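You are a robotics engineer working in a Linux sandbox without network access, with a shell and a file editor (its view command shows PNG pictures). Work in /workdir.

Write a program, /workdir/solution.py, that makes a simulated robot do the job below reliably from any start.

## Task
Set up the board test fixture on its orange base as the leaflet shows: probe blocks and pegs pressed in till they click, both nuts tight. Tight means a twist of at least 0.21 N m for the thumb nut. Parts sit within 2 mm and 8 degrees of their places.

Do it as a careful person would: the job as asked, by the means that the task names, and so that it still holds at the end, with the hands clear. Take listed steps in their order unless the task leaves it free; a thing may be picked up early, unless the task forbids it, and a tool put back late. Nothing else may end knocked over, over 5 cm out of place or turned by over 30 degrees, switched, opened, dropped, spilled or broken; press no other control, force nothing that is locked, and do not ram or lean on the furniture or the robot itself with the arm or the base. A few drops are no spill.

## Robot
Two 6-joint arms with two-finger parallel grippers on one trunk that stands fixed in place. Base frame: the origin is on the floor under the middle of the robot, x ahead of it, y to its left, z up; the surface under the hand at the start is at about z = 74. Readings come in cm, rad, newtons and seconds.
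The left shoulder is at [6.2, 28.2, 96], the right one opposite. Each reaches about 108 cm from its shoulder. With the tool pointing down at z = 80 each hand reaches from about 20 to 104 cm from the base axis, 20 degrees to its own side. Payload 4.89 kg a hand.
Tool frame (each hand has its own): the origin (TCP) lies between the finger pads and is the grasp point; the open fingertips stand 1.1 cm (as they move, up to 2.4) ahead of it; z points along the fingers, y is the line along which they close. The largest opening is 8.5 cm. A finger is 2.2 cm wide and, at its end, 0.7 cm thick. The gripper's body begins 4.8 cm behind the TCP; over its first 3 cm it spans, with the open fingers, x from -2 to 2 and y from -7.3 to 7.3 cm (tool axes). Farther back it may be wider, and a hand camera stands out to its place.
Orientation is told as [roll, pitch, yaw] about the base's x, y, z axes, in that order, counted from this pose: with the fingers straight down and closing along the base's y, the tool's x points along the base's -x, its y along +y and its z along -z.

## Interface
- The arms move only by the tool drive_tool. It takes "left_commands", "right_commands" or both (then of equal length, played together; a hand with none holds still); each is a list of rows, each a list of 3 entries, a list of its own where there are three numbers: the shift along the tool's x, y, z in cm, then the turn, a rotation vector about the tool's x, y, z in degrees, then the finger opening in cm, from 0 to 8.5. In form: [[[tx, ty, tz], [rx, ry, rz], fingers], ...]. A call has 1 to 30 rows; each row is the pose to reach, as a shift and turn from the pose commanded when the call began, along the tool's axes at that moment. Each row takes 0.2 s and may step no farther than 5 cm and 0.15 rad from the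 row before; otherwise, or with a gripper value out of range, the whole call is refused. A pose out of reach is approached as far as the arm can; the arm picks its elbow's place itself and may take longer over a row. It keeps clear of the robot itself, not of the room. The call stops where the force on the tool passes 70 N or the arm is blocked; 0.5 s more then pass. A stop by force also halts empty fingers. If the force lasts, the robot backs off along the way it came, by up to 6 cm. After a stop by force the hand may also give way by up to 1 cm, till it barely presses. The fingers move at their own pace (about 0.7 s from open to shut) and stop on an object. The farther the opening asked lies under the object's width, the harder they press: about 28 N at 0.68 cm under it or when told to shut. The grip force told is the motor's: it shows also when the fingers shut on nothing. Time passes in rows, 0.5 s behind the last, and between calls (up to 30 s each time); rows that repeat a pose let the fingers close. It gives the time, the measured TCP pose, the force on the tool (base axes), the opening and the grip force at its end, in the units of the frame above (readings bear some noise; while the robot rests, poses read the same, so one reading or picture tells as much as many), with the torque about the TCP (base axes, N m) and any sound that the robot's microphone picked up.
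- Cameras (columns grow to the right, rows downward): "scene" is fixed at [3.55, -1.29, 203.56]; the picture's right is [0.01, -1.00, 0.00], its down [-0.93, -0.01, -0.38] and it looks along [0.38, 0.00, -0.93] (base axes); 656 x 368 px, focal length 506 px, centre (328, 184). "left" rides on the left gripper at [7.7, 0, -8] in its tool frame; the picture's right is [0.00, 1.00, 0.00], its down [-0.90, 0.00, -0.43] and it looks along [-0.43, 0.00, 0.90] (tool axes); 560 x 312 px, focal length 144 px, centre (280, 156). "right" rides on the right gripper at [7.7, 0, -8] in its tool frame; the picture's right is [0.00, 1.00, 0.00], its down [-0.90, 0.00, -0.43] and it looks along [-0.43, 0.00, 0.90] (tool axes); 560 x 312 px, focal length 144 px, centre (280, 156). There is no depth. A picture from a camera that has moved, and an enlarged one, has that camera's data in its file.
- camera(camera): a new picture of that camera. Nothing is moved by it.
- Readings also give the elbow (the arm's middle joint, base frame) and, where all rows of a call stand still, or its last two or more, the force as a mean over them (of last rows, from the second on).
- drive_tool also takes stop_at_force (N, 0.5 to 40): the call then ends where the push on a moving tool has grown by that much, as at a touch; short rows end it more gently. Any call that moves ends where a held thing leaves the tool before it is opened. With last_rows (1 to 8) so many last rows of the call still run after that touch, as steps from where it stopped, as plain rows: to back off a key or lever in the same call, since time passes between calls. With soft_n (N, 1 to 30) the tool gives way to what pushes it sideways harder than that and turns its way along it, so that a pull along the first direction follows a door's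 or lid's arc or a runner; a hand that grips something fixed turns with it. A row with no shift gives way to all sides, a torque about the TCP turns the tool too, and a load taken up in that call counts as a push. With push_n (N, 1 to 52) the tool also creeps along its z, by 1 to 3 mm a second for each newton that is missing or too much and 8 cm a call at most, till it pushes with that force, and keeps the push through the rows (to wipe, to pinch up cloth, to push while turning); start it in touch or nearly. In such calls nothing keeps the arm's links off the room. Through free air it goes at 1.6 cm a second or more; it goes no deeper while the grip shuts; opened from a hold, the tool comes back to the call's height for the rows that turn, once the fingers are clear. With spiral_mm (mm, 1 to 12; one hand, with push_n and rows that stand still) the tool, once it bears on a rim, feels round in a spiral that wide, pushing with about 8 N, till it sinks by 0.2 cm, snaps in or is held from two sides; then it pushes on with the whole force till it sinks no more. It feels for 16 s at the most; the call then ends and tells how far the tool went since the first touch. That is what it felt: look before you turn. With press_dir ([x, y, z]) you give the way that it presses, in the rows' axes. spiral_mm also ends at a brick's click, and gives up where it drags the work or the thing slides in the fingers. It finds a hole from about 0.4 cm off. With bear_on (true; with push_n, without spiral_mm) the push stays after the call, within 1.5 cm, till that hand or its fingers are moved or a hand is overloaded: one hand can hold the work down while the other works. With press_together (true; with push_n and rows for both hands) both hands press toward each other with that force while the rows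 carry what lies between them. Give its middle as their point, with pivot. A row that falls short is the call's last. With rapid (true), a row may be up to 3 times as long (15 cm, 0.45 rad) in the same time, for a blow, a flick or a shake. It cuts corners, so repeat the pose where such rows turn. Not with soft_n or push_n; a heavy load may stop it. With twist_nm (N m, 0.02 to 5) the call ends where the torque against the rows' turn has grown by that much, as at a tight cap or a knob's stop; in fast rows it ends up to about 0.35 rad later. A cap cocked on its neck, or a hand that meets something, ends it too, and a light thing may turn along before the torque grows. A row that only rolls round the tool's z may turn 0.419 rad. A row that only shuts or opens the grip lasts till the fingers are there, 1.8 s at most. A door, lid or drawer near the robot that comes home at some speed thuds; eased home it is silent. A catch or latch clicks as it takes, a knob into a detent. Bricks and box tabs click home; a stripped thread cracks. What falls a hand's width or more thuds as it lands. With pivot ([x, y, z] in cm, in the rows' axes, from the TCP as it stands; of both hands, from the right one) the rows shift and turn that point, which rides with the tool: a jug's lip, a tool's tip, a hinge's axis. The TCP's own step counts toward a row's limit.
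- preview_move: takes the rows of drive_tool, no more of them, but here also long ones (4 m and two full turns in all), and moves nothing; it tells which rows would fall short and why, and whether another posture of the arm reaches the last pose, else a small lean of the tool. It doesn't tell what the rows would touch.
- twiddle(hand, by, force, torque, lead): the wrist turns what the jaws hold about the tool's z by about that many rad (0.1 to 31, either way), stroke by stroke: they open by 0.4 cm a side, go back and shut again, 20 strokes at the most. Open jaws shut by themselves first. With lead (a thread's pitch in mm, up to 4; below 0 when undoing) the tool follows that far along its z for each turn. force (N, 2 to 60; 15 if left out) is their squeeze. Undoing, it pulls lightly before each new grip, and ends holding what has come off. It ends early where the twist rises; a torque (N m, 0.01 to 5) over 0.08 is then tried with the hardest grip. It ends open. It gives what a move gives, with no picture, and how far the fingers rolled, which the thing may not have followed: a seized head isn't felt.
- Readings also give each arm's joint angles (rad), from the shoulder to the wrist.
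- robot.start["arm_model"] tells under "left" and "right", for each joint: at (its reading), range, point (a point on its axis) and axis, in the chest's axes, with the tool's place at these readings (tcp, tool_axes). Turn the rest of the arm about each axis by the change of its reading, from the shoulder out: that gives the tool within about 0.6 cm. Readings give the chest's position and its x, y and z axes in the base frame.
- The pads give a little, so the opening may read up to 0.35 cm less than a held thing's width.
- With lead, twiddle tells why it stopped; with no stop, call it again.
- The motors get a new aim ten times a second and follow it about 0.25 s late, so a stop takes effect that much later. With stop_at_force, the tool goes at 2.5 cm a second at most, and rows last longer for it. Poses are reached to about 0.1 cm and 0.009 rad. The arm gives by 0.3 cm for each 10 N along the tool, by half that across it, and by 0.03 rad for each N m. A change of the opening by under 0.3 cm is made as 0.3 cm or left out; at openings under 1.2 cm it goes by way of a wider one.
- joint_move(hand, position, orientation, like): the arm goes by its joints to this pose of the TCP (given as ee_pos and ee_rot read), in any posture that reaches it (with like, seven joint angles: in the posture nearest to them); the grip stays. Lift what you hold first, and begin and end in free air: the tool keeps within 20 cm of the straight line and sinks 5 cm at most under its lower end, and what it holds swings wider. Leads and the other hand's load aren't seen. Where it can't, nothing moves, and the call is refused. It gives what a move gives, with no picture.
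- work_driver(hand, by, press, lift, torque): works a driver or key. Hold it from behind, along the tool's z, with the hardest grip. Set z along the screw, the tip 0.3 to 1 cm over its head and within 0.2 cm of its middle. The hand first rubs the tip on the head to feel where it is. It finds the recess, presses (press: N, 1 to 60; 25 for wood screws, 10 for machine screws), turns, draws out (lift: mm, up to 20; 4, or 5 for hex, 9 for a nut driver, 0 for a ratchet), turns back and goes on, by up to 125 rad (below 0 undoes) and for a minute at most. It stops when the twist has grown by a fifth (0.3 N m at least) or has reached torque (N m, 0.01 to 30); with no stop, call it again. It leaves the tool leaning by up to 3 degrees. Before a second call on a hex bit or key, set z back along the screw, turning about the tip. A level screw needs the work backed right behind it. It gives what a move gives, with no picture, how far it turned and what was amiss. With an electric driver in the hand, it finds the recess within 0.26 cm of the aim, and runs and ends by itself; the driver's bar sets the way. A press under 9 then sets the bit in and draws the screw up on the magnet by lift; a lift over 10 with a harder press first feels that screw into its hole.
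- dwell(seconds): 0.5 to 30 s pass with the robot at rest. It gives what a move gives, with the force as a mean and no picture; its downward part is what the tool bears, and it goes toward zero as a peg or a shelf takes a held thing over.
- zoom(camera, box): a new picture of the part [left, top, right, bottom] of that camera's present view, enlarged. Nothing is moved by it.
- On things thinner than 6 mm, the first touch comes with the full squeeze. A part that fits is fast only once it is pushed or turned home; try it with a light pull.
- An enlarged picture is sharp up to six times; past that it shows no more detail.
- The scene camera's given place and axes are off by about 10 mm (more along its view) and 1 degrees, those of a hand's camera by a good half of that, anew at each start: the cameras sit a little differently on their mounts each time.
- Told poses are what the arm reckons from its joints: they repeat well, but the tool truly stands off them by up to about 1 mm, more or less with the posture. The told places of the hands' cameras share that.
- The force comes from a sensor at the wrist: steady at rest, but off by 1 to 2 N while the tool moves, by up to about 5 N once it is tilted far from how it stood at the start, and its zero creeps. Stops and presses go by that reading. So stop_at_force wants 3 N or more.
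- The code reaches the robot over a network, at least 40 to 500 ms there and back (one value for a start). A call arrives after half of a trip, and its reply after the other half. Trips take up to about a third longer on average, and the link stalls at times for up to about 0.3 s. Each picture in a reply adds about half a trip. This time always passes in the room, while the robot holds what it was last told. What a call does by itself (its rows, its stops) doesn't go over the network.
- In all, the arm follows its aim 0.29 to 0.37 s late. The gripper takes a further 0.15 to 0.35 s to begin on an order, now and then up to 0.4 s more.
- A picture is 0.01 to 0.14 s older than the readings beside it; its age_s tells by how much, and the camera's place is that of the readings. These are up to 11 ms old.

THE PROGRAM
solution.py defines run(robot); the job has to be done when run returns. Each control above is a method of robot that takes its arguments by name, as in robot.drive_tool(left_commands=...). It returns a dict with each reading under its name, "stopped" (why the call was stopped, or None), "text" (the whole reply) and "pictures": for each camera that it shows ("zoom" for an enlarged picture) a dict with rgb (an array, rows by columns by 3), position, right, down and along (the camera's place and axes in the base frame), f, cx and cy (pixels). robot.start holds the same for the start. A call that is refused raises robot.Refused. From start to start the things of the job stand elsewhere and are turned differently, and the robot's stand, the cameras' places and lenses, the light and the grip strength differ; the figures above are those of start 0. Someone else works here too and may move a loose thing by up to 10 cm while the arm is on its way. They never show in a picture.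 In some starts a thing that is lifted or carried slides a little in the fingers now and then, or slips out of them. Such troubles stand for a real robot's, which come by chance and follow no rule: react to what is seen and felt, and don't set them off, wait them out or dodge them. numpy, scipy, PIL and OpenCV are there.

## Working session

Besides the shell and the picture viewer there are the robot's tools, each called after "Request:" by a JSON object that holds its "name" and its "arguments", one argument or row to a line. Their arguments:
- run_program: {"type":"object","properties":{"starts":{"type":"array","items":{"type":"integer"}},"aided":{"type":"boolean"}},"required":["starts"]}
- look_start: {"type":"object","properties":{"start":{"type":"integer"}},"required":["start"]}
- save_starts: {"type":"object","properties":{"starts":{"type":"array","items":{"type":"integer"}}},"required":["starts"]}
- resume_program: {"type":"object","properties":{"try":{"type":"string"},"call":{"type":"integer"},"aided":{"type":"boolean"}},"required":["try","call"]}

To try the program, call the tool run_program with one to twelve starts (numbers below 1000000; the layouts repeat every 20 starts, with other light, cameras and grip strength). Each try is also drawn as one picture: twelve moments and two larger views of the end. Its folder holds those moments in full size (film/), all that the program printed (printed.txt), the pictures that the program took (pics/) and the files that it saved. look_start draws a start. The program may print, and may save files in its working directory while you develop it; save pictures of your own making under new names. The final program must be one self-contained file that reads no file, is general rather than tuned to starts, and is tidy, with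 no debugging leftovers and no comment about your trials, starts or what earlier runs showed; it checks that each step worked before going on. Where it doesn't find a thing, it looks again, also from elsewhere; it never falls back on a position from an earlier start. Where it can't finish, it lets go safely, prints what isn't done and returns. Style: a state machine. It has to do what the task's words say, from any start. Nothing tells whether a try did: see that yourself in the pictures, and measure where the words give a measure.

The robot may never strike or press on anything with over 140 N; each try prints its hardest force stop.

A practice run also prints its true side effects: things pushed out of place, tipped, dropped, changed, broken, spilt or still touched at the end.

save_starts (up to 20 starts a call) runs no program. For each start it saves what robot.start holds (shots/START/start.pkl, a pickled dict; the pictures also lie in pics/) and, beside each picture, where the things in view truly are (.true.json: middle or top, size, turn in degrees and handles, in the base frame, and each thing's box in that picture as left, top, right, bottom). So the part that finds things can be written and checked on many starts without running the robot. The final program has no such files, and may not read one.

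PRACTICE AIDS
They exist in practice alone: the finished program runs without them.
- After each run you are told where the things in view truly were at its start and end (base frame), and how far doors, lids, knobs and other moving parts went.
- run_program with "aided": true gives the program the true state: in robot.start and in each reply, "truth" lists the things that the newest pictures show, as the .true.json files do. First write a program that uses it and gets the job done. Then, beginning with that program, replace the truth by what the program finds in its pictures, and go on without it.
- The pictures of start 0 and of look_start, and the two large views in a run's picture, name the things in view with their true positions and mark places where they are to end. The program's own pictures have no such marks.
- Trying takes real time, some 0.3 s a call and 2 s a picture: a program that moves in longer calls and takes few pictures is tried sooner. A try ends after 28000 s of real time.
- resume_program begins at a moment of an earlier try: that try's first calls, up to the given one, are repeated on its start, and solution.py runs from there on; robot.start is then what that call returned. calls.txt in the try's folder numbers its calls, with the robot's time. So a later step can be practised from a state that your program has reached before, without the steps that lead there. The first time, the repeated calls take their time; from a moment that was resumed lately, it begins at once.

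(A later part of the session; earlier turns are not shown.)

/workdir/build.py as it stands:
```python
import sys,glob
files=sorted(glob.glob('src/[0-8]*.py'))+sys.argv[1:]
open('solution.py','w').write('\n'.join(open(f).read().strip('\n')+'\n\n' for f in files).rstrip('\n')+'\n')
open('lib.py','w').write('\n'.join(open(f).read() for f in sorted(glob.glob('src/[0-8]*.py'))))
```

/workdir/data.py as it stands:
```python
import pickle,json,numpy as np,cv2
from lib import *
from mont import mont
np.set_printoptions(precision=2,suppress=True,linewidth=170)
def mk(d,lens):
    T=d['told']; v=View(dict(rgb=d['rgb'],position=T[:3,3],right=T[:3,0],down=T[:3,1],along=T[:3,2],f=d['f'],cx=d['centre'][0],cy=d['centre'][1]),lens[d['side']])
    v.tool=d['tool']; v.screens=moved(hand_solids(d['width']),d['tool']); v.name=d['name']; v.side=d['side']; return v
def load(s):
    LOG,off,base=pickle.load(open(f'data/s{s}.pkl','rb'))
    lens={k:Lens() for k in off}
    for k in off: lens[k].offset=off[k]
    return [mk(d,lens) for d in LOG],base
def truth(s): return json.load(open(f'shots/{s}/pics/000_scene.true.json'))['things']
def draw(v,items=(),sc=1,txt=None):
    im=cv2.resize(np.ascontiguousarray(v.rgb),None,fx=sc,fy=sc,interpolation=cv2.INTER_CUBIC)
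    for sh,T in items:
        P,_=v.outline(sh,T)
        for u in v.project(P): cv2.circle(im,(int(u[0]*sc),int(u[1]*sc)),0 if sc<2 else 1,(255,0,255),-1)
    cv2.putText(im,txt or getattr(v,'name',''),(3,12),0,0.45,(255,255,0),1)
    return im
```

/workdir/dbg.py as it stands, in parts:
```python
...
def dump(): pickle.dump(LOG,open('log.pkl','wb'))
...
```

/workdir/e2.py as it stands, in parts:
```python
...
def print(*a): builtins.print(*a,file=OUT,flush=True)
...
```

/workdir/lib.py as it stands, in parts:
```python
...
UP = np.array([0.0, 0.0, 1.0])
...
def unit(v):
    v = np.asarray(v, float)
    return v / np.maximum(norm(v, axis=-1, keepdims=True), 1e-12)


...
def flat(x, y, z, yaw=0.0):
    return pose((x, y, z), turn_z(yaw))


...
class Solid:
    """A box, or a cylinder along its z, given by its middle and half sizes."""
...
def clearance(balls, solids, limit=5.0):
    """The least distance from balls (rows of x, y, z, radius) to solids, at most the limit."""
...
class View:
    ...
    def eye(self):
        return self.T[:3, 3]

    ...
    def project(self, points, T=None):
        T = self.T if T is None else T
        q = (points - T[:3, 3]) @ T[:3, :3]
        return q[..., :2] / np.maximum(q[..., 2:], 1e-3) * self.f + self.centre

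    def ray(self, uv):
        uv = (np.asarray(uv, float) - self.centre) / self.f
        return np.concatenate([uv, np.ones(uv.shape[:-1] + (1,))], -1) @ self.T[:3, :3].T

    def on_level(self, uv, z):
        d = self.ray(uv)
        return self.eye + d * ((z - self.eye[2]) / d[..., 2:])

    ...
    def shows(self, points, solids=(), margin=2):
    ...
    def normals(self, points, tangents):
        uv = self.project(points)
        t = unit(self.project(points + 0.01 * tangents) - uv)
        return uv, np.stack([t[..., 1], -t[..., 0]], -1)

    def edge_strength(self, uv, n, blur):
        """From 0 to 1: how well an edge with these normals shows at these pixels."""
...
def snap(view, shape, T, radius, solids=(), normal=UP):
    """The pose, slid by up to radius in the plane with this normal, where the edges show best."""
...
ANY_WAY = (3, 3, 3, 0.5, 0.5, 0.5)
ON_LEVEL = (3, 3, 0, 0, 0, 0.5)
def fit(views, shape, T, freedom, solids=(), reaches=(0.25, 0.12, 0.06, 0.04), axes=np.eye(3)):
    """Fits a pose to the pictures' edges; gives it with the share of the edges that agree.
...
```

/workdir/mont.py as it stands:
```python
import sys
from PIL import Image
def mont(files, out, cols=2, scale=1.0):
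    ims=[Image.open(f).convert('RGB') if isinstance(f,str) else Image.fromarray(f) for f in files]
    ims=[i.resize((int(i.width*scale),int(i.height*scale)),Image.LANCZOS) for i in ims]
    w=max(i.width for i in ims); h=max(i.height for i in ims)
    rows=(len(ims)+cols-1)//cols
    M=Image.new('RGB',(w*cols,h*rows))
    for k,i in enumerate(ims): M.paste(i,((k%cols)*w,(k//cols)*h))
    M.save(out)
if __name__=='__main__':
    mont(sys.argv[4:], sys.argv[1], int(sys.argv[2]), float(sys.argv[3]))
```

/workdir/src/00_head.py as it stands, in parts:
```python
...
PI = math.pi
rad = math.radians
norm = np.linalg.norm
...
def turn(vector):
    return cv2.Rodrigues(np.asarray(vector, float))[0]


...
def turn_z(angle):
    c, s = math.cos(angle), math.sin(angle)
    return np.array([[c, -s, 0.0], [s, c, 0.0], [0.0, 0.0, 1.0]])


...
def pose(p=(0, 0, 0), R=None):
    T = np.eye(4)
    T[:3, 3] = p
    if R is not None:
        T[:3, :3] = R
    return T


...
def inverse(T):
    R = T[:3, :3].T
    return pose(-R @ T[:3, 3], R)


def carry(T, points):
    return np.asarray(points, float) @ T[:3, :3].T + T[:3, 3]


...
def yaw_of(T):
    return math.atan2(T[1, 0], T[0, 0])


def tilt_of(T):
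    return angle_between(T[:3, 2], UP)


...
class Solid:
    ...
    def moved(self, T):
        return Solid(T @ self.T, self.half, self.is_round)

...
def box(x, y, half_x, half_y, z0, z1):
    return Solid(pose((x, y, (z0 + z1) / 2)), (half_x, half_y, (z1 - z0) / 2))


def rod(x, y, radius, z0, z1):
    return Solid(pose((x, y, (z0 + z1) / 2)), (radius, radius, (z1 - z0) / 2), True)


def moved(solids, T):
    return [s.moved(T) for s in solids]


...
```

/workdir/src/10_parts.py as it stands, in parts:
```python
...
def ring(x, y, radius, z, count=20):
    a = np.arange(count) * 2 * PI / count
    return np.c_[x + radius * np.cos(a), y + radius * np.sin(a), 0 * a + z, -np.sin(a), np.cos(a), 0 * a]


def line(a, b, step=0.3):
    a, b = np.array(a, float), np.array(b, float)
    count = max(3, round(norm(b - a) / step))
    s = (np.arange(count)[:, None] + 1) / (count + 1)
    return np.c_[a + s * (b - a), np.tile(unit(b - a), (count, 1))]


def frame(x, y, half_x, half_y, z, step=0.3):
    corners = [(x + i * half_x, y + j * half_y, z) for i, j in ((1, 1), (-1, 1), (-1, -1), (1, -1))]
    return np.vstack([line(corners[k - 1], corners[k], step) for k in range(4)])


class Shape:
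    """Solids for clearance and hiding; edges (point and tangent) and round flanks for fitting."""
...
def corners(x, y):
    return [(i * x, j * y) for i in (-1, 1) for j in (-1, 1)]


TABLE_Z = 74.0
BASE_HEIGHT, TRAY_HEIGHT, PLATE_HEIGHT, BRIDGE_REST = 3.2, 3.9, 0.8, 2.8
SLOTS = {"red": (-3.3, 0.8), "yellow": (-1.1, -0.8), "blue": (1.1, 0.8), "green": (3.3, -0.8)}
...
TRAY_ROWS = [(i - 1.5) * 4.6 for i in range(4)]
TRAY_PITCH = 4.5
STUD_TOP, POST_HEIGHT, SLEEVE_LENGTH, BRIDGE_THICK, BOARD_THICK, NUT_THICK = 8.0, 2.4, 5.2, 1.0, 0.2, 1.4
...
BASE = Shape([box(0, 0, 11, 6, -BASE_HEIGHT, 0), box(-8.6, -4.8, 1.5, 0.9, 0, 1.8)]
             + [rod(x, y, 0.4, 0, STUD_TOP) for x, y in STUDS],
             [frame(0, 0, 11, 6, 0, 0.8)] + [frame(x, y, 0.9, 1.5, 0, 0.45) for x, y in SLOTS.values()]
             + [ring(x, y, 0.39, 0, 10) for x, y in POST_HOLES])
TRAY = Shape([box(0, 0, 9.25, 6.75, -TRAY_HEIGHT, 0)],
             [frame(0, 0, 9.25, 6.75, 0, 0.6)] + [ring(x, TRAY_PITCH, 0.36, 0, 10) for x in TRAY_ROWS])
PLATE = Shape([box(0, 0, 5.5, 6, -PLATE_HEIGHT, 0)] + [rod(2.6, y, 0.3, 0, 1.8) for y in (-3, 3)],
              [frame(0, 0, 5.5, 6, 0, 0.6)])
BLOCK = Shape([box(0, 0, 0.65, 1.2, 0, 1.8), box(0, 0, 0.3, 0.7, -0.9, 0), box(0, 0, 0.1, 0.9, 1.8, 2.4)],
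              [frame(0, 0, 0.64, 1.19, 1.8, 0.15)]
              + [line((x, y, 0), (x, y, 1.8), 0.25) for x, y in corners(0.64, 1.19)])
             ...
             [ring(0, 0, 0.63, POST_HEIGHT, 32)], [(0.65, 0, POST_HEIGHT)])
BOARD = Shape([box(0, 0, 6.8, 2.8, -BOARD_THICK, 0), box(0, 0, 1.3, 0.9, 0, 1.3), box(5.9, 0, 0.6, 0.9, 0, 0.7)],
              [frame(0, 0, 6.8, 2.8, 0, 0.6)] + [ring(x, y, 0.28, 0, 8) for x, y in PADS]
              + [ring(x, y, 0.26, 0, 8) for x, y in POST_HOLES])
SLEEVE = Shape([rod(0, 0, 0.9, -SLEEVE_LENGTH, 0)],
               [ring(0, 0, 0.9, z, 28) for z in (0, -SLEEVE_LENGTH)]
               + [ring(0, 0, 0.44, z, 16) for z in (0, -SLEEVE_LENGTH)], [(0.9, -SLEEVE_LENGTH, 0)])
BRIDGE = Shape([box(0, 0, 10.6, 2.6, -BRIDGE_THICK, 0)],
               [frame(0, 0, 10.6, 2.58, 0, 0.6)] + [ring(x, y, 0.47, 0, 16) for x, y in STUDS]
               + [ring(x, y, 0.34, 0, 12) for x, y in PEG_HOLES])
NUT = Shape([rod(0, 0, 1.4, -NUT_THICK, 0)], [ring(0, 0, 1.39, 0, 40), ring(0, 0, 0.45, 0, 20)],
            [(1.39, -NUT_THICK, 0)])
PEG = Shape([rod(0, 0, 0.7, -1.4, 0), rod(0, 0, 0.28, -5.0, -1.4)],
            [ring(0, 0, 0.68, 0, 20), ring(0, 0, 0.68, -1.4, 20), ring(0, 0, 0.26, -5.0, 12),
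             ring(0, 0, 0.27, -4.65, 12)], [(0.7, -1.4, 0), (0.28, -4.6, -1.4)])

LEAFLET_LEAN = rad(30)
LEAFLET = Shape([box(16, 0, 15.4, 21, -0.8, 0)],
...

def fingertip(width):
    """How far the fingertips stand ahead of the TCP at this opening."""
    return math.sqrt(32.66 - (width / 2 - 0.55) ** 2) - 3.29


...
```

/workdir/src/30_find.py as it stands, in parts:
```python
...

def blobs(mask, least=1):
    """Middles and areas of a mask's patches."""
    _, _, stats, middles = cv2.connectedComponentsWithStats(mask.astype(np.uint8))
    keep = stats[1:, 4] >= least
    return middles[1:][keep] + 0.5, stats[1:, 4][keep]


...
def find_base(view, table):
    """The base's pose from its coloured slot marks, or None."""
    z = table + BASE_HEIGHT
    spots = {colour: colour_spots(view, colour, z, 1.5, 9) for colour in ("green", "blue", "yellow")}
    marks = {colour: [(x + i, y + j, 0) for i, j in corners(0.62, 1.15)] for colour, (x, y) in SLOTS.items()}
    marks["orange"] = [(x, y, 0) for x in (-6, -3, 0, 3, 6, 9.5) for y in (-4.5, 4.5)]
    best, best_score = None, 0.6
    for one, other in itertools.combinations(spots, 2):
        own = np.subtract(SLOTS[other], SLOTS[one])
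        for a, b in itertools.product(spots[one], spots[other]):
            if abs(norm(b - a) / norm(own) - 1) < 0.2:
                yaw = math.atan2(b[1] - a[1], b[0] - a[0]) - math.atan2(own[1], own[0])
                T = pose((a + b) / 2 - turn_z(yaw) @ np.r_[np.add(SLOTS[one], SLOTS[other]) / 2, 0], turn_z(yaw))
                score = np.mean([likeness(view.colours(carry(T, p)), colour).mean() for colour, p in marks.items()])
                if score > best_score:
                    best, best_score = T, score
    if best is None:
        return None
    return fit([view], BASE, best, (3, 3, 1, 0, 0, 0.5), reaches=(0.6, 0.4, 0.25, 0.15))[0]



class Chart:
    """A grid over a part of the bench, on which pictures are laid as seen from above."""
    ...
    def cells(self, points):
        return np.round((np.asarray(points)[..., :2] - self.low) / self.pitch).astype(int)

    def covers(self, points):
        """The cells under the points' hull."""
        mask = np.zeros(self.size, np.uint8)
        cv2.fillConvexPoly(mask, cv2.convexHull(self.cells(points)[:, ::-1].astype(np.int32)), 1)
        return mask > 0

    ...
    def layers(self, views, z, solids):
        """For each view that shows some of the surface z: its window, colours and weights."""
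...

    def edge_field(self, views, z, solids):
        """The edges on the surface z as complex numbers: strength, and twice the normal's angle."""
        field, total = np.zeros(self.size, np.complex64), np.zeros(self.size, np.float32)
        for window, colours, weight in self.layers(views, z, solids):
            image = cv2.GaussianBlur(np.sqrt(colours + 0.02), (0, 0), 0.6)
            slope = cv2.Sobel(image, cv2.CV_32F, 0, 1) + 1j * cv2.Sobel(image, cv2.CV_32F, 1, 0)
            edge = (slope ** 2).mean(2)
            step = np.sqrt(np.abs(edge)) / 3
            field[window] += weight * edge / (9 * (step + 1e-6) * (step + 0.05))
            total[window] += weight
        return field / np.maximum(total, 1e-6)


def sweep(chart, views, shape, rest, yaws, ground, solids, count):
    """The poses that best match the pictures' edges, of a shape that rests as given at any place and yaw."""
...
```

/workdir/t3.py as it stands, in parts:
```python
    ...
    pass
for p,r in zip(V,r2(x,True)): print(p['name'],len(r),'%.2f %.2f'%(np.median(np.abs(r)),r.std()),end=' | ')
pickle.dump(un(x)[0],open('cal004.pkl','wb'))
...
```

```bash
cd /workdir && python - <<'E'
import re
p='src/10_parts.py'; s=open(p).read()
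a=s.index('BLOCK = Shape'); b=s.index('BOARD = Shape')
s=s[:a]+'''BLOCK = Shape([box(0, 0, 0.65, 1.2, 0, 1.8), box(0, 0, 0.22, 0.66, -0.9, 0), box(0, 0, 0.1, 0.9, 1.8, 2.4)],
              [frame(0, 0, 0.64, 1.19, 1.8, 0.15), frame(0, 0, 0.64, 1.19, 0, 0.3), frame(0, 0, 0.22, 0.65, -0.9)]
              + [line((x, y, 0), (x, y, 1.8), 0.25) for x, y in corners(0.64, 1.19)]
              + [line((x, y, -0.9), (x, y, 0)) for x, y in corners(0.22, 0.65)])
POST = Shape([rod(0, 0, 0.65, 0, POST_HEIGHT), rod(0, 0, 0.3, -1.1, 0), rod(0, 0, 0.2, POST_HEIGHT, 3.3)],
             [ring(0, 0, 0.63, POST_HEIGHT, 32), ring(0, 0, 0.64, 0, 16)],
             [(0.65, 0, POST_HEIGHT), (0.3, -1.0, 0), (0.2, POST_HEIGHT, 3.0)])
'''+s[b:]
a=s.index('LEAFLET_LEAN'); b=s.index('def fingertip')
s=s[:a]+'''
def lying(height, tilt=90):
    return pose((0, 0, height), turn((0, -rad(tilt), 0)))


def raised(height):
    return pose((0, 0, height))


def angles(span, step):
    return np.radians(np.arange(0, span, step))


class Kind:
    """A sort of thing: its shape, the ways it rests, its colours, and where the fingers take it.

    rests: a pose over the ground with the yaws worth trying, the usual one first.
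    marks: a colour with points inside the thing that show it.
    grips: turns about its z, each with the width between the fingers and the half depth across them.
    grip_z: the TCP's height for a grip from above; waist: the height gripped when it lies.
    twins: poses in which it looks and works the same.
    """

    def __init__(self, name, shape, rests, marks, grips=(), grip_z=0.0, waist=None, twins=()):
        self.name, self.shape, self.rests, self.grips = name, shape, rests, grips
        self.marks = [(colour, np.array(points, float)) for colour, points in marks]
        self.grip_z, self.waist, self.twins = grip_z, waist, [np.eye(4), *twins]
        self.is_round = shape.solids[0].is_round


def all_round(width):
    return [(yaw, width, width / 2) for yaw in angles(360, 15)]


def end_for_end(length):
    return pose((0, 0, -length), turn((PI, 0, 0)))


HALF_TURN = pose(R=turn_z(PI))
BASE_KIND = Kind("base", BASE, [(raised(BASE_HEIGHT), angles(360, 3))],
                 [("orange", [(x, y, 0) for x in (-4, 0, 4, 8.6) for y in (-4.8, 4.8)]),
                  ("dark", [(-9.6, -4.8, 1), (-7.6, -4.8, 1)])])
TRAY_KIND = Kind("tray", TRAY, [(raised(TRAY_HEIGHT), angles(360, 3))],
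                 [("cream", [(x, y, 0) for x in (-4.6, 0, 4.6) for y in (2.3, 5.8)])])
PLATE_KIND = Kind("plate", PLATE, [(raised(PLATE_HEIGHT), angles(360, 3))],
                  [("slate", [(x, y, 0) for x, y in corners(4, 4.5)]), ("dark", [(2.6, -3, 0.8), (2.6, 3, 0.8)])])
BLOCK_KINDS = {colour: Kind(colour + " block", BLOCK,
                            [(raised(0), angles(180, 10)), (lying(0.65), angles(360, 10)),
                             (lying(1.2) @ pose(R=turn_z(PI / 2)), angles(360, 10))],
                            [(colour, [(0, y, z) for y in (-0.6, 0.6) for z in (0.5, 1.3)] + [(0, 0, -0.5)])],
                            [(k * PI / 2, *((1.3, 1.2) if k % 2 else (2.4, 0.65))) for k in range(4)], 2.75, 1.25,
                            [HALF_TURN])
               for colour in SLOTS}
POST_KIND = Kind("post", POST, [(raised(0), [0]), (lying(0.65), angles(360, 7.5))],
                 [("not dark", [(0, 0, 0.1), (0, 0, 1.2)])], all_round(1.3), 3.2, 1.7)
BOARD_KIND = Kind("board", BOARD, [(raised(BOARD_THICK), [])],
                  [("green", [(-5.9, 0, 0), (-3.4, 0.8, 0), (2.7, -0.8, 0)]), ("white", [(5.9, 0, 0.6)])],
                  [(0, 1.8, 0), (PI, 1.8, 0)], 2.75)
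SLEEVE_KIND = Kind("sleeve", SLEEVE, [(raised(SLEEVE_LENGTH), [0]), (lying(0.9), angles(180, 7.5))],
                   [("cream", [(0, 0, -2), (0, 0, -3), (0, 0, -4)])], all_round(1.8), -0.3, -1.1,
                   [end_for_end(SLEEVE_LENGTH)])
BRIDGE_KIND = Kind("bridge", BRIDGE, [(raised(BRIDGE_REST), angles(180, 2)), (raised(BRIDGE_THICK), angles(180, 2))],
                   [("white", [(x, 0, 0) for x in (-6.5, -2, 2, 6.5)])], [(0, 5.2, 0), (PI, 5.2, 0)], 1.15,
                   twins=[HALF_TURN])
NUT_KIND = Kind("nut", NUT, [(raised(NUT_THICK), [0]), (lying(1.4), angles(180, 10))],
                [("yellow", [(x, y, -0.3) for x, y in corners(0.65, 0.65)])], all_round(2.8), 1.2, -0.7,
                [end_for_end(NUT_THICK)])
PEG_KIND = Kind("peg", PEG, [(lying(0.866, 83), angles(360, 7.5))],
                [("dark", [(0, 0, -0.4), (0, 0, -1.0), (0, 0, -2.2), (0, 0, -3.4)])], all_round(1.4), 1.25, -0.7)


'''+s[b:]
open(p,'w').write(s)

p='src/30_find.py'; s=open(p).read()
a=s.index('HUES ='); b=s.index('def blobs')
s=s[:a]+'''# Each colour as ramps: its hue with the spread, then saturation and value as (none, full) or (none, full, full, none).
COLOURS = {"red": ((358, 12), (0.2, 0.4), (0.15, 0.3)),
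           "orange": ((21, 11), (0.2, 0.4), (0.15, 0.3)),
           "yellow": ((47, 13), (0.2, 0.4), (0.15, 0.3)),
           "green": ((135, 32), (0.2, 0.4), (0.15, 0.3)),
           "blue": ((220, 25), (0.2, 0.4), (0.15, 0.3)),
           "cream": ((42, 30), (0.02, 0.07, 0.3, 0.45), (0.45, 0.7)),
           "white": (None, (-1, 0, 0.2, 0.35), (0.7, 1.0)),
           "slate": (None, (-1, 0, 0.15, 0.3), (-1, 0, 0.95, 1.15)),
           "dark": (None, (-1, 0), (-1, 0, 0.62, 0.85)),
           "not dark": (None, (-1, 0), (0.45, 0.7))}


def likeness(rgb, colour):
    """From 0 to 1: how much the values look like a named colour."""
    hsv = cv2.cvtColor(np.maximum(rgb, 1e-4).astype(np.float32).reshape(1, -1, 3), cv2.COLOR_RGB2HSV).reshape(rgb.shape)
    hue, *ramps = COLOURS[colour]
    like = 1.0 if hue is None else np.clip(1.5 - np.abs((hsv[..., 0] - hue[0] + 180) % 360 - 180) / hue[1], 0, 1)
    for k, ramp in enumerate(ramps, 1):
        like = like * np.interp(hsv[..., k], ramp, (0, 1, 1, 0)[:len(ramp)])
    return like


def balance(views, base):
    """Takes a camera's colour cast and exposure out, by the bench around the base."""
    grid = np.array([(x, y, 0) for x in range(-20, 12) for y in range(-34, 36)]) + (*base[:2, 3], TABLE_Z)
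    colours = np.vstack([view.colours(grid[view.shows(grid)]) for view in views if view.shows(grid).any()])
    tints = colours / np.maximum(colours.mean(1, keepdims=True), 0.01)
    off = norm(tints - np.median(tints, 0), axis=1)
    views[0].lens.gains *= (0.97, 1.01, 1.02) / np.median(colours[off <= max(0.05, np.percentile(off, 20))], 0)


'''+s[b:]
s=s.replace('''    return fit([view], BASE, best, (3, 3, 1, 0, 0, 0.5), reaches=(0.6, 0.4, 0.25, 0.15))[0]



''','''    return fit([view], BASE, best, (3, 3, 1, 0, 0, 0.5), reaches=(0.6, 0.4, 0.25, 0.15))[0]


''')
s=s.replace('''    def edge_field(self''','''    def mosaic(self, views, z, solids):
        """The colours on the surface z, and which cells were seen."""
        colours, total = np.zeros(self.size + (3,), np.float32), np.zeros(self.size, np.float32)
        for window, layer, weight in self.layers(views, z, solids):
            colours[window] += layer * weight[..., None] ** 2
            total[window] += weight ** 2
        return colours / np.maximum(total, 1e-6)[..., None], total > 0

    def patches(self, mask, least):
        """The places of each patch of the mask that is at least so large (cm2), the largest first."""
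        count, labels, stats, _ = cv2.connectedComponentsWithStats(mask.astype(np.uint8))
        order = sorted(range(1, count), key=lambda k: -stats[k, 4])
        return [self.xy[labels == k] for k in order if stats[k, 4] * self.pitch ** 2 >= least]

    def edge_field(self''')
s=s.rstrip('\n')+'''


def best_views(views, point, count):
    """The views that show a point largest."""
    showing = [view for view in views if view.shows(point, margin=12)[0]]
    return sorted(showing, key=lambda view: norm(view.eye - point) / view.f)[:count]


def colour_match(views, kind, T, solids):
    """From 0 to 1: how well the kind's colours show at this pose."""
    matches = []
    for colour, own in kind.marks:
        points = carry(T, own)
        seen = [(view, view.shows(points, solids)) for view in views]
        likes = [likeness(view.colours(points[shown]), colour).mean() for view, shown in seen if shown.any()]
        matches.append(np.mean(sorted(likes)[len(likes) // 3:]) if likes else 0.5)
    return float(np.mean(matches))


def edge_match(views, shape, T, solids):
    """From 0 to 1: how well the shape's edges show at this pose."""
    strengths = [view.edge_strength(*view.normals(*outline), 1.0) for view in views
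                 for outline in [view.outline(shape, T, solids)] if len(outline[0]) >= 6]
    return float(np.concatenate(strengths).mean()) if strengths else 0.0


def board_guesses(views):
    """Poses of the board, at any tilt, from the four corners of its green in single pictures."""
    own = np.array([(6.8, 2.8, 0), (6.8, -2.8, 0), (-6.8, -2.8, 0), (-6.8, 2.8, 0)])
    for view in views:
        image = view.image()
        green = (likeness(image, "green") > 0.5) & (image[..., 1] - image[..., 2] > 0.4 * (image[..., 1] - image[..., 0]))
        green = cv2.morphologyEx(green.astype(np.uint8), cv2.MORPH_CLOSE, np.ones((5, 5)))
        for contour in cv2.findContours(green, cv2.RETR_EXTERNAL, cv2.CHAIN_APPROX_SIMPLE)[0]:
            hull = cv2.convexHull(contour)
            if len(hull) < 4 or cv2.contourArea(contour) < max(300, 0.4 * cv2.contourArea(hull)):
                continue
            uv = cv2.approxPolyN(hull.astype(np.float32), 4).reshape(-1, 2) + 0.5
            if len(uv) != 4 or view.ray(uv)[:, 2].max() > -0.2:
                continue
            places = view.on_level(uv, TABLE_Z + 2)
            sides = np.roll(places, -1, 0) - places
            order = np.arange(4) if np.cross(sides[0], sides[1])[2] < 0 else np.arange(4)[::-1]
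            if norm(places[order[1]] - places[order[0]]) > norm(places[order[2]] - places[order[1]]):
                order = np.roll(order, 1)
            if not 35 < norm(np.cross(sides[0], sides[1])) < 140:
                continue
            rays = ((uv[order] - view.centre) / view.f).astype(float)
            for spin, shift in zip(*cv2.solvePnPGeneric(own, rays, np.eye(3), None, flags=cv2.SOLVEPNP_IPPE)[1:3]):
                T = view.T @ pose(shift.ravel(), turn(spin))
                if np.isfinite(T).all() and tilt_of(T) < 1.0 and -3 < T[2, 3] - TABLE_Z < 12:
                    yield view, T


def find_board(views, solids):
    """The board's pose with its score, or None."""
    found = []
    for view, T in board_guesses(views):
        T, share = fit([view], BOARD, T, ANY_WAY, reaches=(0.5, 0.35, 0.2, 0.1))
        if share > 0.5:
            near = best_views(views, T[:3, 3], 4)
            T, share = fit(near, BOARD, T, ANY_WAY, solids, reaches=(0.6, 0.4, 0.25, 0.12, 0.06))
            found += [(share * colour_match(near, BOARD_KIND, T @ way, solids), T @ way) for way in (np.eye(4), HALF_TURN)]
    return max(found, key=lambda one: one[0], default=None)
'''
open(p,'w').write(s)
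E
python build.py
cat > t19.py <<'E'
from data import *
import sys,time
def surv(s):
    V,b=load(s); W=[v for v in V if v.name=='survey']
    for h in ('left','right'): balance([v for v in W if v.side==h],b)
    return W,b
if __name__=='__main__':
  for s in range(20):
    W,b=surv(s); t0=time.time(); n=len(list(board_guesses(W))); r=find_board(W,moved(BASE.solids,b))
    t=[t for t in truth(s) if 'board' in t['name'] and 'rest' not in t['name']]
    if r: 
        T=r[1]; print(s,n,'%.1fs %.2f'%(time.time()-t0,r[0]),carry(T,(0,0,.55)).round(1),round(np.degrees(yaw_of(T))),round(np.degrees(tilt_of(T))),[(x['centre'],x['yaw'],x['tilt']) for x in t])
    else: print(s,n,None)
E
python t19.py
```

```text
0 8 0.6s 0.96 [ 69.5 -24.6  76.4] 158 14 [([69.5, -24.6, 76.4], 158.0, 14)]
1 6 0.2s 0.35 [ 54.1 -27.7  80.3] 168 20 [([54.9, -31.4, 74.7], -177.0, 0)]
2 6 0.5s 0.97 [ 70.5 -26.9  76.1] 85 10 [([70.7, -27.0, 76.0], 84.0, 10)]
3 6 0.5s 0.98 [ 64.9 -34.   75.9] 145 9 [([65.0, -33.9, 75.8], 145.0, 9)]
4 7 0.4s 0.96 [ 74.1 -23.   76.6] 166 0 [([74.0, -22.9, 76.5], 166.0, 0)]
5 5 0.4s 0.98 [ 68.8 -28.2  75.9] 150 9 [([68.9, -28.2, 75.8], 150.0, 9)]
6 9 0.5s 0.97 [ 75.9 -24.5  76.4] 13 14 [([75.9, -24.5, 76.4], 13.0, 14)]
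7 8 0.4s 0.94 [ 60.5 -14.3  76.3] -3 21 [([60.6, -14.4, 76.2], -3.0, 21)]
8 9 0.6s 0.95 [ 73.5 -22.6  76.6] -53 16 [([73.5, -22.5, 76.5], -53.0, 16)]
9 5 0.4s 0.97 [ 60.9 -18.8  76.6] 46 0 [([60.8, -18.8, 76.5], 46.0, 0)]
10 7 0.5s 0.94 [ 61.7 -22.2  76.4] -71 16 [([61.8, -22.2, 76.3], -71.0, 16)]
11 7 0.5s 0.90 [ 57.9 -17.4  76.2] -101 33 [([57.9, -17.5, 76.1], -101.0, 33)]
12 3 0.4s 0.97 [ 59.8 -20.6  76.1] -175 21 [([60.0, -20.6, 76.0], -175.0, 21)]
13 6 0.5s 0.91 [ 82.  -30.3  76. ] 63 28 [([82.0, -30.4, 76.0], 63.0, 28)]
14 6 0.5s 0.98 [ 71.  -23.3  76.1] 4 12 [([71.1, -23.1, 76.0], 4.0, 12)]
15 8 0.6s 0.94 [ 72.4 -23.9  76.3] 173 27 [([72.4, -23.9, 76.2], 173.0, 26)]
16 7 0.5s 0.95 [ 66.9 -44.5  76.2] -117 11 [([67.0, -44.5, 76.1], -117.0, 11)]
17 10 0.5s 0.92 [ 54.9 -18.5  76.6] -78 0 [([55.1, -18.4, 76.5], -78.0, 0)]
18 8 0.5s 0.93 [ 77.1 -36.9  74.8] 10 0 [([77.1, -36.8, 74.7], 10.0, 0)]
19 10 0.7s 0.93 [ 66.4 -27.6  76.6] -89 0 [([66.3, -27.6, 76.5], -89.0, 0)]
```

```bash
cd /workdir && python - <<'E'
from t19 import *
W,b=surv(1)
ims=[]
for v in best_views(W,np.array([54.9,-31.4,74.2]),4):
    image=v.image(); green=(likeness(image, "green") > 0.5) & (image[..., 1] - image[..., 2] > 0.4 * (image[..., 1] - image[..., 0]))
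    ims+= [draw(v), (green[...,None]*np.uint8([255,255,255]))]
mont(ims,'v/a.png',4,0.7)
E
```

```text
(no output)
```

View /workdir/v/a.png

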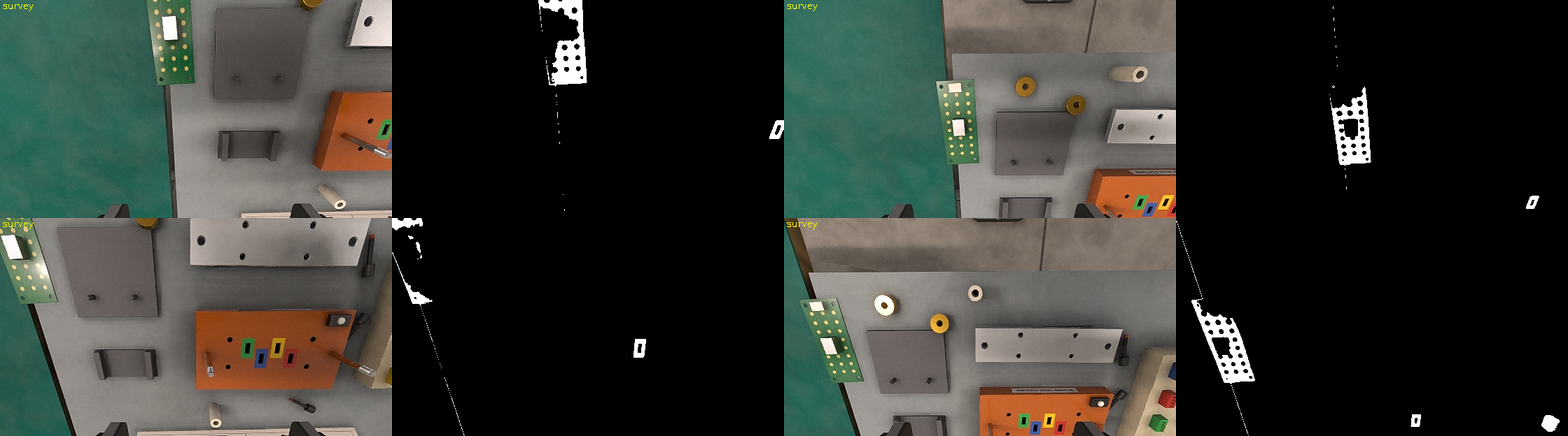

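```bash
cd /workdir && python - <<'E'
p='src/30_find.py'; s=open(p).read()
a=s.index('def find_board')
s=s[:a].rstrip('\n')+'\n'
s=s.replace('''                if np.isfinite(T).all() and tilt_of(T) < 1.0 and -3 < T[2, 3] - TABLE_Z < 12:
                    yield view, T
''','''                if np.isfinite(T).all() and tilt_of(T) < 1.0 and -3 < T[2, 3] - TABLE_Z < 12:
                    T, share = fit([view], BOARD, T, ANY_WAY, reaches=(0.5, 0.35, 0.2, 0.1))
                    if share > 0.5:
                        yield T
''')
s=s.replace('''            rays = ((uv[order] - view.centre) / view.f).astype(float)
            for spin, shift in zip(*cv2.solvePnPGeneric(own, rays, np.eye(3), None, flags=cv2.SOLVEPNP_IPPE)[1:3]):
                T = view.T @ pose(shift.ravel(), turn(spin))
                if np.isfinite(T).all() and tilt_of(T) < 1.0 and -3 < T[2, 3] - TABLE_Z < 12:
                    T, share = fit([view], BOARD, T, ANY_WAY, reaches=(0.5, 0.35, 0.2, 0.1))
                    if share > 0.5:
                        yield T
''','''            rays = ((uv[order] - view.centre) / view.f).astype(float)
            for low, high in ((-6.8, 6.8), (-4.5, 6.8), (-6.8, 4.5)):
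                own = np.array([(high, 2.8, 0), (high, -2.8, 0), (low, -2.8, 0), (low, 2.8, 0)])
                for spin, shift in zip(*cv2.solvePnPGeneric(own, rays, np.eye(3), None, flags=cv2.SOLVEPNP_IPPE)[1:3]):
                    T = view.T @ pose(shift.ravel(), turn(spin))
                    if np.isfinite(T).all() and tilt_of(T) < 1.0 and -3 < T[2, 3] - TABLE_Z < 12:
                        T, share = fit([view], BOARD, T, ANY_WAY, reaches=(0.5, 0.35, 0.2, 0.1))
                        if share > 0.5:
                            yield T
''')
s=s.replace('''    """Poses of the board, at any tilt, from the four corners of its green in single pictures."""
    own = np.array([(6.8, 2.8, 0), (6.8, -2.8, 0), (-6.8, -2.8, 0), (-6.8, 2.8, 0)])
''','''    """Poses of the board, at any tilt, from the corners of its green; glare may hide one end."""
''')
open(p,'w').write(s)
p='src/10_parts.py'; s=open(p).read()
s=s.replace('BOARD, [(raised(BOARD_THICK), [])]','BOARD, [(raised(BOARD_THICK), angles(180, 3)), (raised(2.0), angles(180, 3))]')
open(p,'w').write(s)
E
cat > src/35_bench.py <<'E'

# ---------------------------------------------------------------- what lies on the bench

TABLE = Solid(pose((60, 0, TABLE_Z - 5)), (200, 200, 5))
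LEAFLET_LEAN = rad(28)
TALL_CLUTTER, LOW_CLUTTER = 24.0, 2.1


class Thing:
    """One thing of a kind at a pose."""

    def __init__(self, kind, T, score=1.0):
        self.kind, self.T, self.score = kind, T, score

    @property
    def solids(self):
        return moved(self.kind.shape.solids, self.T)

    @property
    def middle(self):
        return carry(self.T, self.kind.shape.middle)

    def span(self, margin):
        """Points that a picture of the thing has to hold."""
        points = carry(self.T, self.kind.shape.corners)
        return np.vstack([points + margin * step for step in np.vstack([np.eye(3), -np.eye(3)])[[0, 1, 3, 4]]])

    def balls(self):
        """The thing as balls that fill its solids."""
        balls = []
        for solid in self.solids:
            radius = max(solid.half.min(), 0.2)
            spans = [np.linspace(-room, room, 1 + math.ceil(room / max(radius, 0.8)))
                     for room in np.maximum(solid.half - radius, 0)]
            balls += [np.r_[carry(solid.T, point), radius] for point in itertools.product(*spans)]
        return np.array(balls)


def slab(points, height):
    """The upright box over some places on the bench."""
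    (x, y), size, angle = cv2.minAreaRect(points.astype(np.float32))
    return Solid(flat(x, y, TABLE_Z + height / 2, rad(angle)), (size[0] / 2, size[1] / 2, height / 2))


def leaning_sheet(points):
    """The leaflet, from the places that it covers: it leans away from the straight near edge of them."""
    near = np.array([(points[points[:, 1] == y, 0].min(), y) for y in np.unique(points[:, 1])[::3]])
    lines = [(a, unit(b - a)) for a, b in zip(near, near[len(near) // 4:])]
    offs = [np.abs((near - a) @ (-d[1], d[0])) for a, d in lines]
    foot = near[max(offs, key=lambda off: (off < 0.5).sum()) < 0.5]
    along = unit(np.r_[np.polyfit(foot[:, 1], foot[:, 0], 1)[0], 1, 0])
    up = np.cross(along, UP) * math.sin(LEAFLET_LEAN) + UP * math.cos(LEAFLET_LEAN)
    T = pose((*(foot[0] + foot[-1]) / 2, TABLE_Z), np.c_[np.cross(along, up), along, up])
    return box(2, 0, 2.3, max(22.0, norm(foot[-1] - foot[0]) / 2 + 1), 0, 32).moved(T)


class Bench:
    """The fixture with what is fitted to it, the loose things, and all else that is in the way."""

    def __init__(self, base):
        self.base, self.fitted, self.loose = base, [], []
        self.clutter, self.free_spots, self.refuted = [], [], []
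        self.chart = Chart(base[:3, 3] - (34, 52, 0), base[:3, 3] + (32, 52, 0))

    def fixture(self):
        """The base with the fitted parts as one shape."""
        return Shape(BASE.solids + [solid for part in self.fitted for solid in part.solids], [BASE.edges])

    def solids(self, but=None):
        return moved(self.fixture().solids, self.base) + [solid for thing in self.loose if thing is not but
                                                          for solid in thing.solids]

    def obstacles(self, but=None):
        return self.solids(but) + self.clutter

    def all_of(self, kind):
        return [thing for thing in self.loose if thing.kind is kind]

    def sockets(self, kind):
        """The tray's places in which parts of a kind stand."""
        row = 0 if kind is POST_KIND else -TRAY_PITCH if kind.shape is BLOCK else None
        return [tray.T @ pose((x, row, 0)) for tray in self.all_of(TRAY_KIND) for x in TRAY_ROWS if row is not None]

    def ground(self):
        """The height of the level tops on which a small part can lie."""
        tops = [BASE.solids[0].moved(self.base)]
        tops += [part.solids[0].moved(self.base) for part in self.fitted if part.kind in (BOARD_KIND, BRIDGE_KIND)]
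        tops += [thing.solids[0] for thing in self.loose if thing.kind in (TRAY_KIND, PLATE_KIND, BRIDGE_KIND)]
        return self.chart.ground(tops)

    def rate(self, views, kind, T, freedom, solids, shape=None):
        """A thing near this pose, fitted to the pictures and scored by its edges and colours."""
        shape = shape or kind.shape
        views = best_views(views, carry(T, shape.middle), 4)
        T, _ = fit(views, shape, T, freedom, solids, reaches=(0.3, 0.2, 0.1))
        ways = [T, T @ HALF_TURN] if kind in (BASE_KIND, BOARD_KIND, PLATE_KIND) else [T]
        colours = [colour_match(views, kind, way, solids) for way in ways]
        thing = Thing(kind, ways[int(np.argmax(colours))], edge_match(views, shape, T, solids) * max(colours))
        thing.score *= 0.6 ** sum(kind is other and norm(place - thing.middle) < 1.0 for other, place in self.refuted)
        return thing

    def candidates(self, views, kind, count, ground):
        solids = self.solids()
        sockets = self.sockets(kind)
        found = [self.rate(views, kind, T, (0.1, 0.1, 0, 0, 0, 0.02), solids) for T in sockets]
        for rest, yaws in kind.rests[1 if kind is POST_KIND or kind.shape is BLOCK else 0:]:
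            if sum(thing.score > SURE for thing in found) < count:
                found += [self.rate(views, kind, T, ON_LEVEL, solids)
                          for _, T in sweep(self.chart, views, kind.shape, rest, yaws, ground, solids, 2 * count + 6)]
        if kind is BOARD_KIND:
            found += [self.rate(views, kind, T, ANY_WAY, solids) for T in board_guesses(views)]
        return found

    def accept(self, candidates, counts):
        """Takes the best candidates that don't overlap what is known."""
        for thing in sorted(candidates, key=lambda one: -one.score):
            if thing.score > LIKELY and len(self.all_of(thing.kind)) < counts[thing.kind]:
                core = thing.solids[0]
                if clearance(np.r_[core.T[:3, 3], core.half.min()][None], self.solids()) > -0.3:
                    self.loose.append(thing)

    def follow_base(self, views, radius=0.0):
        """Fits the base anew near its known pose; tells whether it was there."""
        shape, solids = self.fixture(), [solid for thing in self.loose for solid in thing.solids]
        T = snap(views[0], shape, self.base, radius, solids) if radius else self.base
        T, share = fit(views, shape, T, ON_LEVEL, solids, reaches=(0.4, 0.25, 0.12, 0.06))
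        if share > 0.5:
            self.base = T
        return share > 0.5

    def take_stock(self, views, counts):
        """Finds the fixture and the loose things anew; counts tells how many of each kind are still loose."""
        self.loose, table = [], self.chart.ground([])
        if not self.follow_base(best_views(views, self.base[:3, 3], 4)):
            found = [self.rate(views, BASE_KIND, T, ON_LEVEL, [], self.fixture())
                     for _, T in sweep(self.chart, views, self.fixture(), *BASE_KIND.rests[0], table, [], 5)]
            self.base = max(found, key=lambda one: one.score).T if found else self.base
        large = [TRAY_KIND, BRIDGE_KIND, PLATE_KIND, BOARD_KIND]
        counts = {TRAY_KIND: 1, PLATE_KIND: 1, **counts}
        for kind in large:
            if counts.get(kind):
                self.accept(self.candidates(views, kind, 1, table), counts)
        ground = self.ground()
        self.accept([thing for kind, count in counts.items() if count and kind not in large
                     for thing in self.candidates(views, kind, count, ground)], counts)
        self.map_clutter(views)

    def map_clutter(self, views):
        """Marks large things that aren't parts as obstacles, and notes where the bench is bare."""
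        chart, solids = self.chart, self.solids()
        colours, seen = chart.mosaic(views, TABLE_Z, solids)
        known = np.any([chart.covers(solid.corners()) for solid in solids], 0)
        other = seen & (cv2.dilate(known.astype(np.uint8), np.ones((5, 5))) == 0)
        value, whole = colours.max(2), np.ones((9, 9))
        bright = cv2.morphologyEx((other & (value > 1.4)).astype(np.uint8), cv2.MORPH_CLOSE, whole)
        self.clutter = [leaning_sheet(points) if np.ptp(points[:, 1]) > 30 else slab(points, TALL_CLUTTER)
                        for points in chart.patches(cv2.morphologyEx(bright, cv2.MORPH_OPEN, whole), 40)]
        nearby = cv2.medianBlur(np.clip(value * 100, 0, 255).astype(np.uint8), 121) / 100
        tint = colours / np.maximum(colours.mean(2, keepdims=True), 0.01)
        dark = other & (value < 0.75 * nearby) & (np.ptp(tint, axis=2) < 0.12)
        self.clutter += [slab(points, LOW_CLUTTER)
                         for points in chart.patches(cv2.morphologyEx(dark.astype(np.uint8), cv2.MORPH_OPEN, whole), 8)
                         if np.ptp(points, axis=0).max() < 20]
        bare = other & (np.abs(value / np.maximum(nearby, 0.1) - 1) < 0.2) & (norm(tint - (0.97, 1.01, 1.02), axis=2) < 0.06)
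        room = cv2.distanceTransform(np.pad(cv2.medianBlur(bare.astype(np.uint8), 3), 1), cv2.DIST_L2, 3)[1:-1, 1:-1]
        self.free_spots = chart.xy[::14, ::14][room[::14, ::14] * chart.pitch > 4.0]
E
sed -i 's/^TALL_CLUTTER, LOW_CLUTTER = 24.0, 2.1/TALL_CLUTTER, LOW_CLUTTER = 24.0, 2.1\nLIKELY, SURE = 0.2, 0.55/' src/35_bench.py
python build.py
cat > t20.py <<'E'
from t19 import *
import lib
COUNTS={**{k:1 for k in BLOCK_KINDS.values()},POST_KIND:4,BOARD_KIND:1,SLEEVE_KIND:2,BRIDGE_KIND:1,NUT_KIND:2,PEG_KIND:4}
def plan_image(B,W,txt=''):
    ch=B.chart; col,_=ch.mosaic(W,74.0,[]); im=np.clip(col*120,0,255).astype(np.uint8).copy()
    def poly(s,c): 
        P=s.corners(); cv2.polylines(im,[cv2.convexHull(ch.cells(P)[:,::-1].astype(np.int32))],True,c,1)
    for s in B.solids(): poly(s,(255,0,255))
    for s in B.clutter: poly(s,(255,255,0))
    for p in B.free_spots: cv2.circle(im,tuple(int(x) for x in ch.cells(p)[::-1]),1,(0,255,0),-1)
    im=im[::-1,::-1].copy(); cv2.putText(im,txt,(3,22),0,0.8,(255,255,0),2); return im
if __name__=='__main__':
  ims=[]
  for s in map(int,sys.argv[1:]):
    W,b=surv(s); B=Bench(b); t0=time.time()
    rej={}
    acc=B.accept
    def accept(c,counts):
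        acc(c,counts)
        for t in c:
            if not any(o.kind is t.kind and norm(o.middle-t.middle)<1.5 for o in B.loose): rej[t.kind.name]=max(rej.get(t.kind.name,0),t.score)
    B.accept=accept
    B.take_stock(W,COUNTS); dt=time.time()-t0
    tr=truth(s)
    out=[]
    for k in [TRAY_KIND,PLATE_KIND]+list(COUNTS):
        T=B.all_of(k); C=[np.array(t['centre']) for t in tr if k.name.split()[-1] in t['name'] and k.name.split()[0] in t['name']]
        miss=sum(not any(norm((t.middle-c)[:2])<0.5 for t in T) for c in C)
        out.append(k.name[:3]+' '+','.join('%02d'%(100*t.score) for t in T)+'/%02d'%(100*rej.get(k.name,0))+('!MISS' if miss or len(T)<COUNTS.get(k,1) else ''))
    print(s,'%.0fs'%dt,' '.join(out),flush=True)
    ims.append(plan_image(B,W,str(s))); pickle.dump(B,open(f'data/b{s}.pkl','wb')) if 0 else None
  mont(ims,'v/a.png' if int(sys.argv[1])>=10 else 'v/b.png',4,0.6)
E
(OMP_NUM_THREADS=1 python t20.py 0 1 2 3 4 5 6 7 8 9 > /tmp/a.txt 2>&1 &  OMP_NUM_THREADS=1 python t20.py 10 11 12 13 14 15 16 17 18 19 > /tmp/b.txt 2>&1; wait); cat /tmp/a.txt /tmp/b.txt
```

```text
0 19s tra 81/51 pla 45/05 red 27/00 yel /16!MISS blu 34/00 gre /14!MISS pos 57,54,53,52/45 boa 73/57 sle 67,67/23 bri 87/38 nut 78,71/40 peg 61,60,59,56/36
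1 17s tra 79/51 pla 51/36 red 30/00 yel /38!MISS blu /13!MISS gre /13!MISS pos 56,54,50,50/40 boa 72/33 sle 66,61/14 bri 85/38 nut 78,45/40 peg 64,57,48,45/44
2 21s tra 82/56 pla 46/14 red /24!MISS yel 20/06 blu 32/19 gre 25/19!MISS pos 49,49,47,46/44!MISS boa 72/24 sle 72,66/20 bri 84/42 nut 77,53/42 peg 65,60,60,54/39
3 20s tra 79/49 pla 49/33 red 25/00 yel /15!MISS blu 29/21 gre 29/25 pos 48,46,45,44/44 boa 75/51 sle 74,73/22 bri 87/44 nut 77,40/39 peg 60,55,54,53/44
4 20s tra 78/50 pla 48/37 red 24/00 yel /15!MISS blu 34/00 gre 30/18 pos 48,47,46,42/52 boa 73/34 sle 73,70/18 bri 86/38 nut 78,78/39 peg 60,57,57,55/42
5 19s tra 82/55 pla 49/35 red 32/00 yel /16!MISS blu 33/00 gre 32/16 pos 56,54,52,50/42 boa 72/29 sle 68,65/24 bri 86/41 nut 76,70/45 peg 62,59,56,51/35
6 20s tra 82/52 pla 50/35 red 27/15 yel /32!MISS blu 34/15 gre 30/22 pos 59,54,54,53/42 boa 73/57 sle 76,57/23 bri 81/37 nut 76,42/38 peg 66,57,57,56/38
7 19s tra 80/51 pla 49/37 red 23/00 yel 33/01 blu 33/00 gre 23/14!MISS pos 54,51,50,48/45 boa 72/23 sle 71,58/17 bri 86/47 nut 76,76/42 peg 60,58,58,40/33!MISS
8 18s tra 81/47 pla 43/14 red 28/00 yel 34/00 blu /32!MISS gre 23/15!MISS pos 53,53,53,48/47!MISS boa 71/27 sle 66,56/18 bri 85/42 nut 76,73/41 peg 62,59,57,52/39
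9 19s tra 80/52 pla 48/29 red 28/00 yel /19!MISS blu 30/00 gre /15!MISS pos 51,48,47,46/44 boa 75/29 sle 66,63/19 bri 86/48 nut 80,78/44 peg 58,55,55,53/39
10 19s tra 82/54 pla 47/32 red 27/00 yel /19!MISS blu 28/00 gre 32/06 pos 56,54,53,52/41 boa 69/26 sle 64,60/20 bri 86/38 nut 75,60/38 peg 62,61,57,53/34
11 19s tra 82/53 pla 52/13 red /12!MISS yel /18!MISS blu 35/00 gre 27/17!MISS pos 56,54,54,53/44 boa 74/56 sle 64,37/21 bri 88/48 nut 78,77/41 peg 64,61,61,59/39
12 20s tra 81/49 pla 41/29 red 27/00 yel /18!MISS blu /16!MISS gre /14!MISS pos 56,53,52,49/46 boa 74/24 sle 69,58/13 bri 86/43 nut 82,78/41 peg 57,56,55,54/37
13 20s tra 82/53 pla 52/19 red /12!MISS yel 21/39 blu /13!MISS gre 24/18!MISS pos 49,49,47,47/47!MISS boa 64/22 sle 74,71/26 bri 88/41 nut 88,81/40 peg 61,59,58,57/33
14 21s tra 80/52 pla 51/30 red 26/00 yel /19!MISS blu 32/00 gre /15!MISS pos 54,51,50,46/42 boa 74/24 sle 74,68/13 bri 86/44 nut 75,44/40 peg 58,58,56,54/39
15 20s tra 79/51 pla 51/34 red 29/00 yel /18!MISS blu 32/29 gre 32/26 pos 51,50,49,48/34 boa 74/28 sle 69,69/22 bri 88/43 nut 81,44/40 peg 59,59,57,56/47
16 19s tra 78/50 pla 47/33 red 29/00 yel /16!MISS blu 29/00 gre 27/16 pos 52,49,49,45/42 boa 74/33 sle 63,59/20 bri 85/41 nut 78,74/41 peg 63,59,58,54/35
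17 19s tra 81/53 pla 45/35 red 25/01 yel /18!MISS blu 33/00!MISS gre 34/00 pos 57,57,54,50/43 boa 66/26 sle 60,55/17 bri 75/35 nut 47,39/39 peg 63,62,61,60/46
18 18s tra 81/53 pla 49/36 red 29/00 yel /17!MISS blu 33/00 gre /14!MISS pos 53,50,50,50/46 boa 71/30 sle 74,65/12 bri 86/48 nut 80,78/44 peg 64,60,60,59/44
19 19s tra 81/53 pla 44/46 red 25/00 yel /17!MISS blu 34/00 gre 21/14!MISS pos 51,51,50,49/40 boa 65/60 sle 63,50/37 bri 86/45 nut 77,44/40 peg 62,60,59,59/31
```

```bash
cd /workdir && cat > t21.py <<'E'
from t20 import *
s=int(sys.argv[1]); W,b=surv(s); B=Bench(b); tab=B.chart.ground([])
B.accept(B.candidates(W,TRAY_KIND,1,tab),{TRAY_KIND:1})
sol=B.solids(); ims=[]
for kind in list(BLOCK_KINDS.values())[:1]+[POST_KIND]:
  for T in B.sockets(kind):
    V=best_views(W,T[:3,3],4); T2,sh=fit(V,kind.shape,T,(.1,.1,0,0,0,.02),sol,reaches=(.3,.2,.1))
    print(kind.name,'%.2f %.2f'%(sh,edge_match(V,kind.shape,T2,sol)),[round(colour_match(V,k,T2,sol),2) for k in BLOCK_KINDS.values()],(inverse(T)@T2)[:3,3])
    for v in V:
        im=draw(v,[(kind.shape,T2)],4,' '); u=(v.project(carry(T2,(0,0,1)))*4).astype(int); im=np.pad(im,((90,90),(90,90),(0,0)))
        ims.append(im[u[1]:u[1]+180,u[0]:u[0]+180])
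mont(ims,'v/a.png',8,1)
E
python t21.py 13
```

```text
red block 0.30 0.16 [0.0, 0.0, 0.83, 0.0] [ 0.   -0.04  0.  ]
red block 0.50 0.15 [0.85, 0.0, 0.0, 0.0] [-0.    0.04  0.  ]
red block 0.50 0.20 [0.0, 0.0, 0.0, 0.82] [-0.01  0.13  0.  ]
red block 0.47 0.22 [0.0, 1.0, 0.0, 0.0] [-0.02  0.1   0.  ]
post 0.83 0.50 [0.0, 0.06, 0.0, 0.0] [0.   0.01 0.  ]
post 0.87 0.47 [0.0, 0.07, 0.0, 0.0] [0.01 0.02 0.  ]
post 0.84 0.47 [0.0, 0.09, 0.0, 0.0] [-0.    0.01  0.  ]
post 0.87 0.45 [0.0, 0.12, 0.0, 0.0] [0.01 0.01 0.  ]
```

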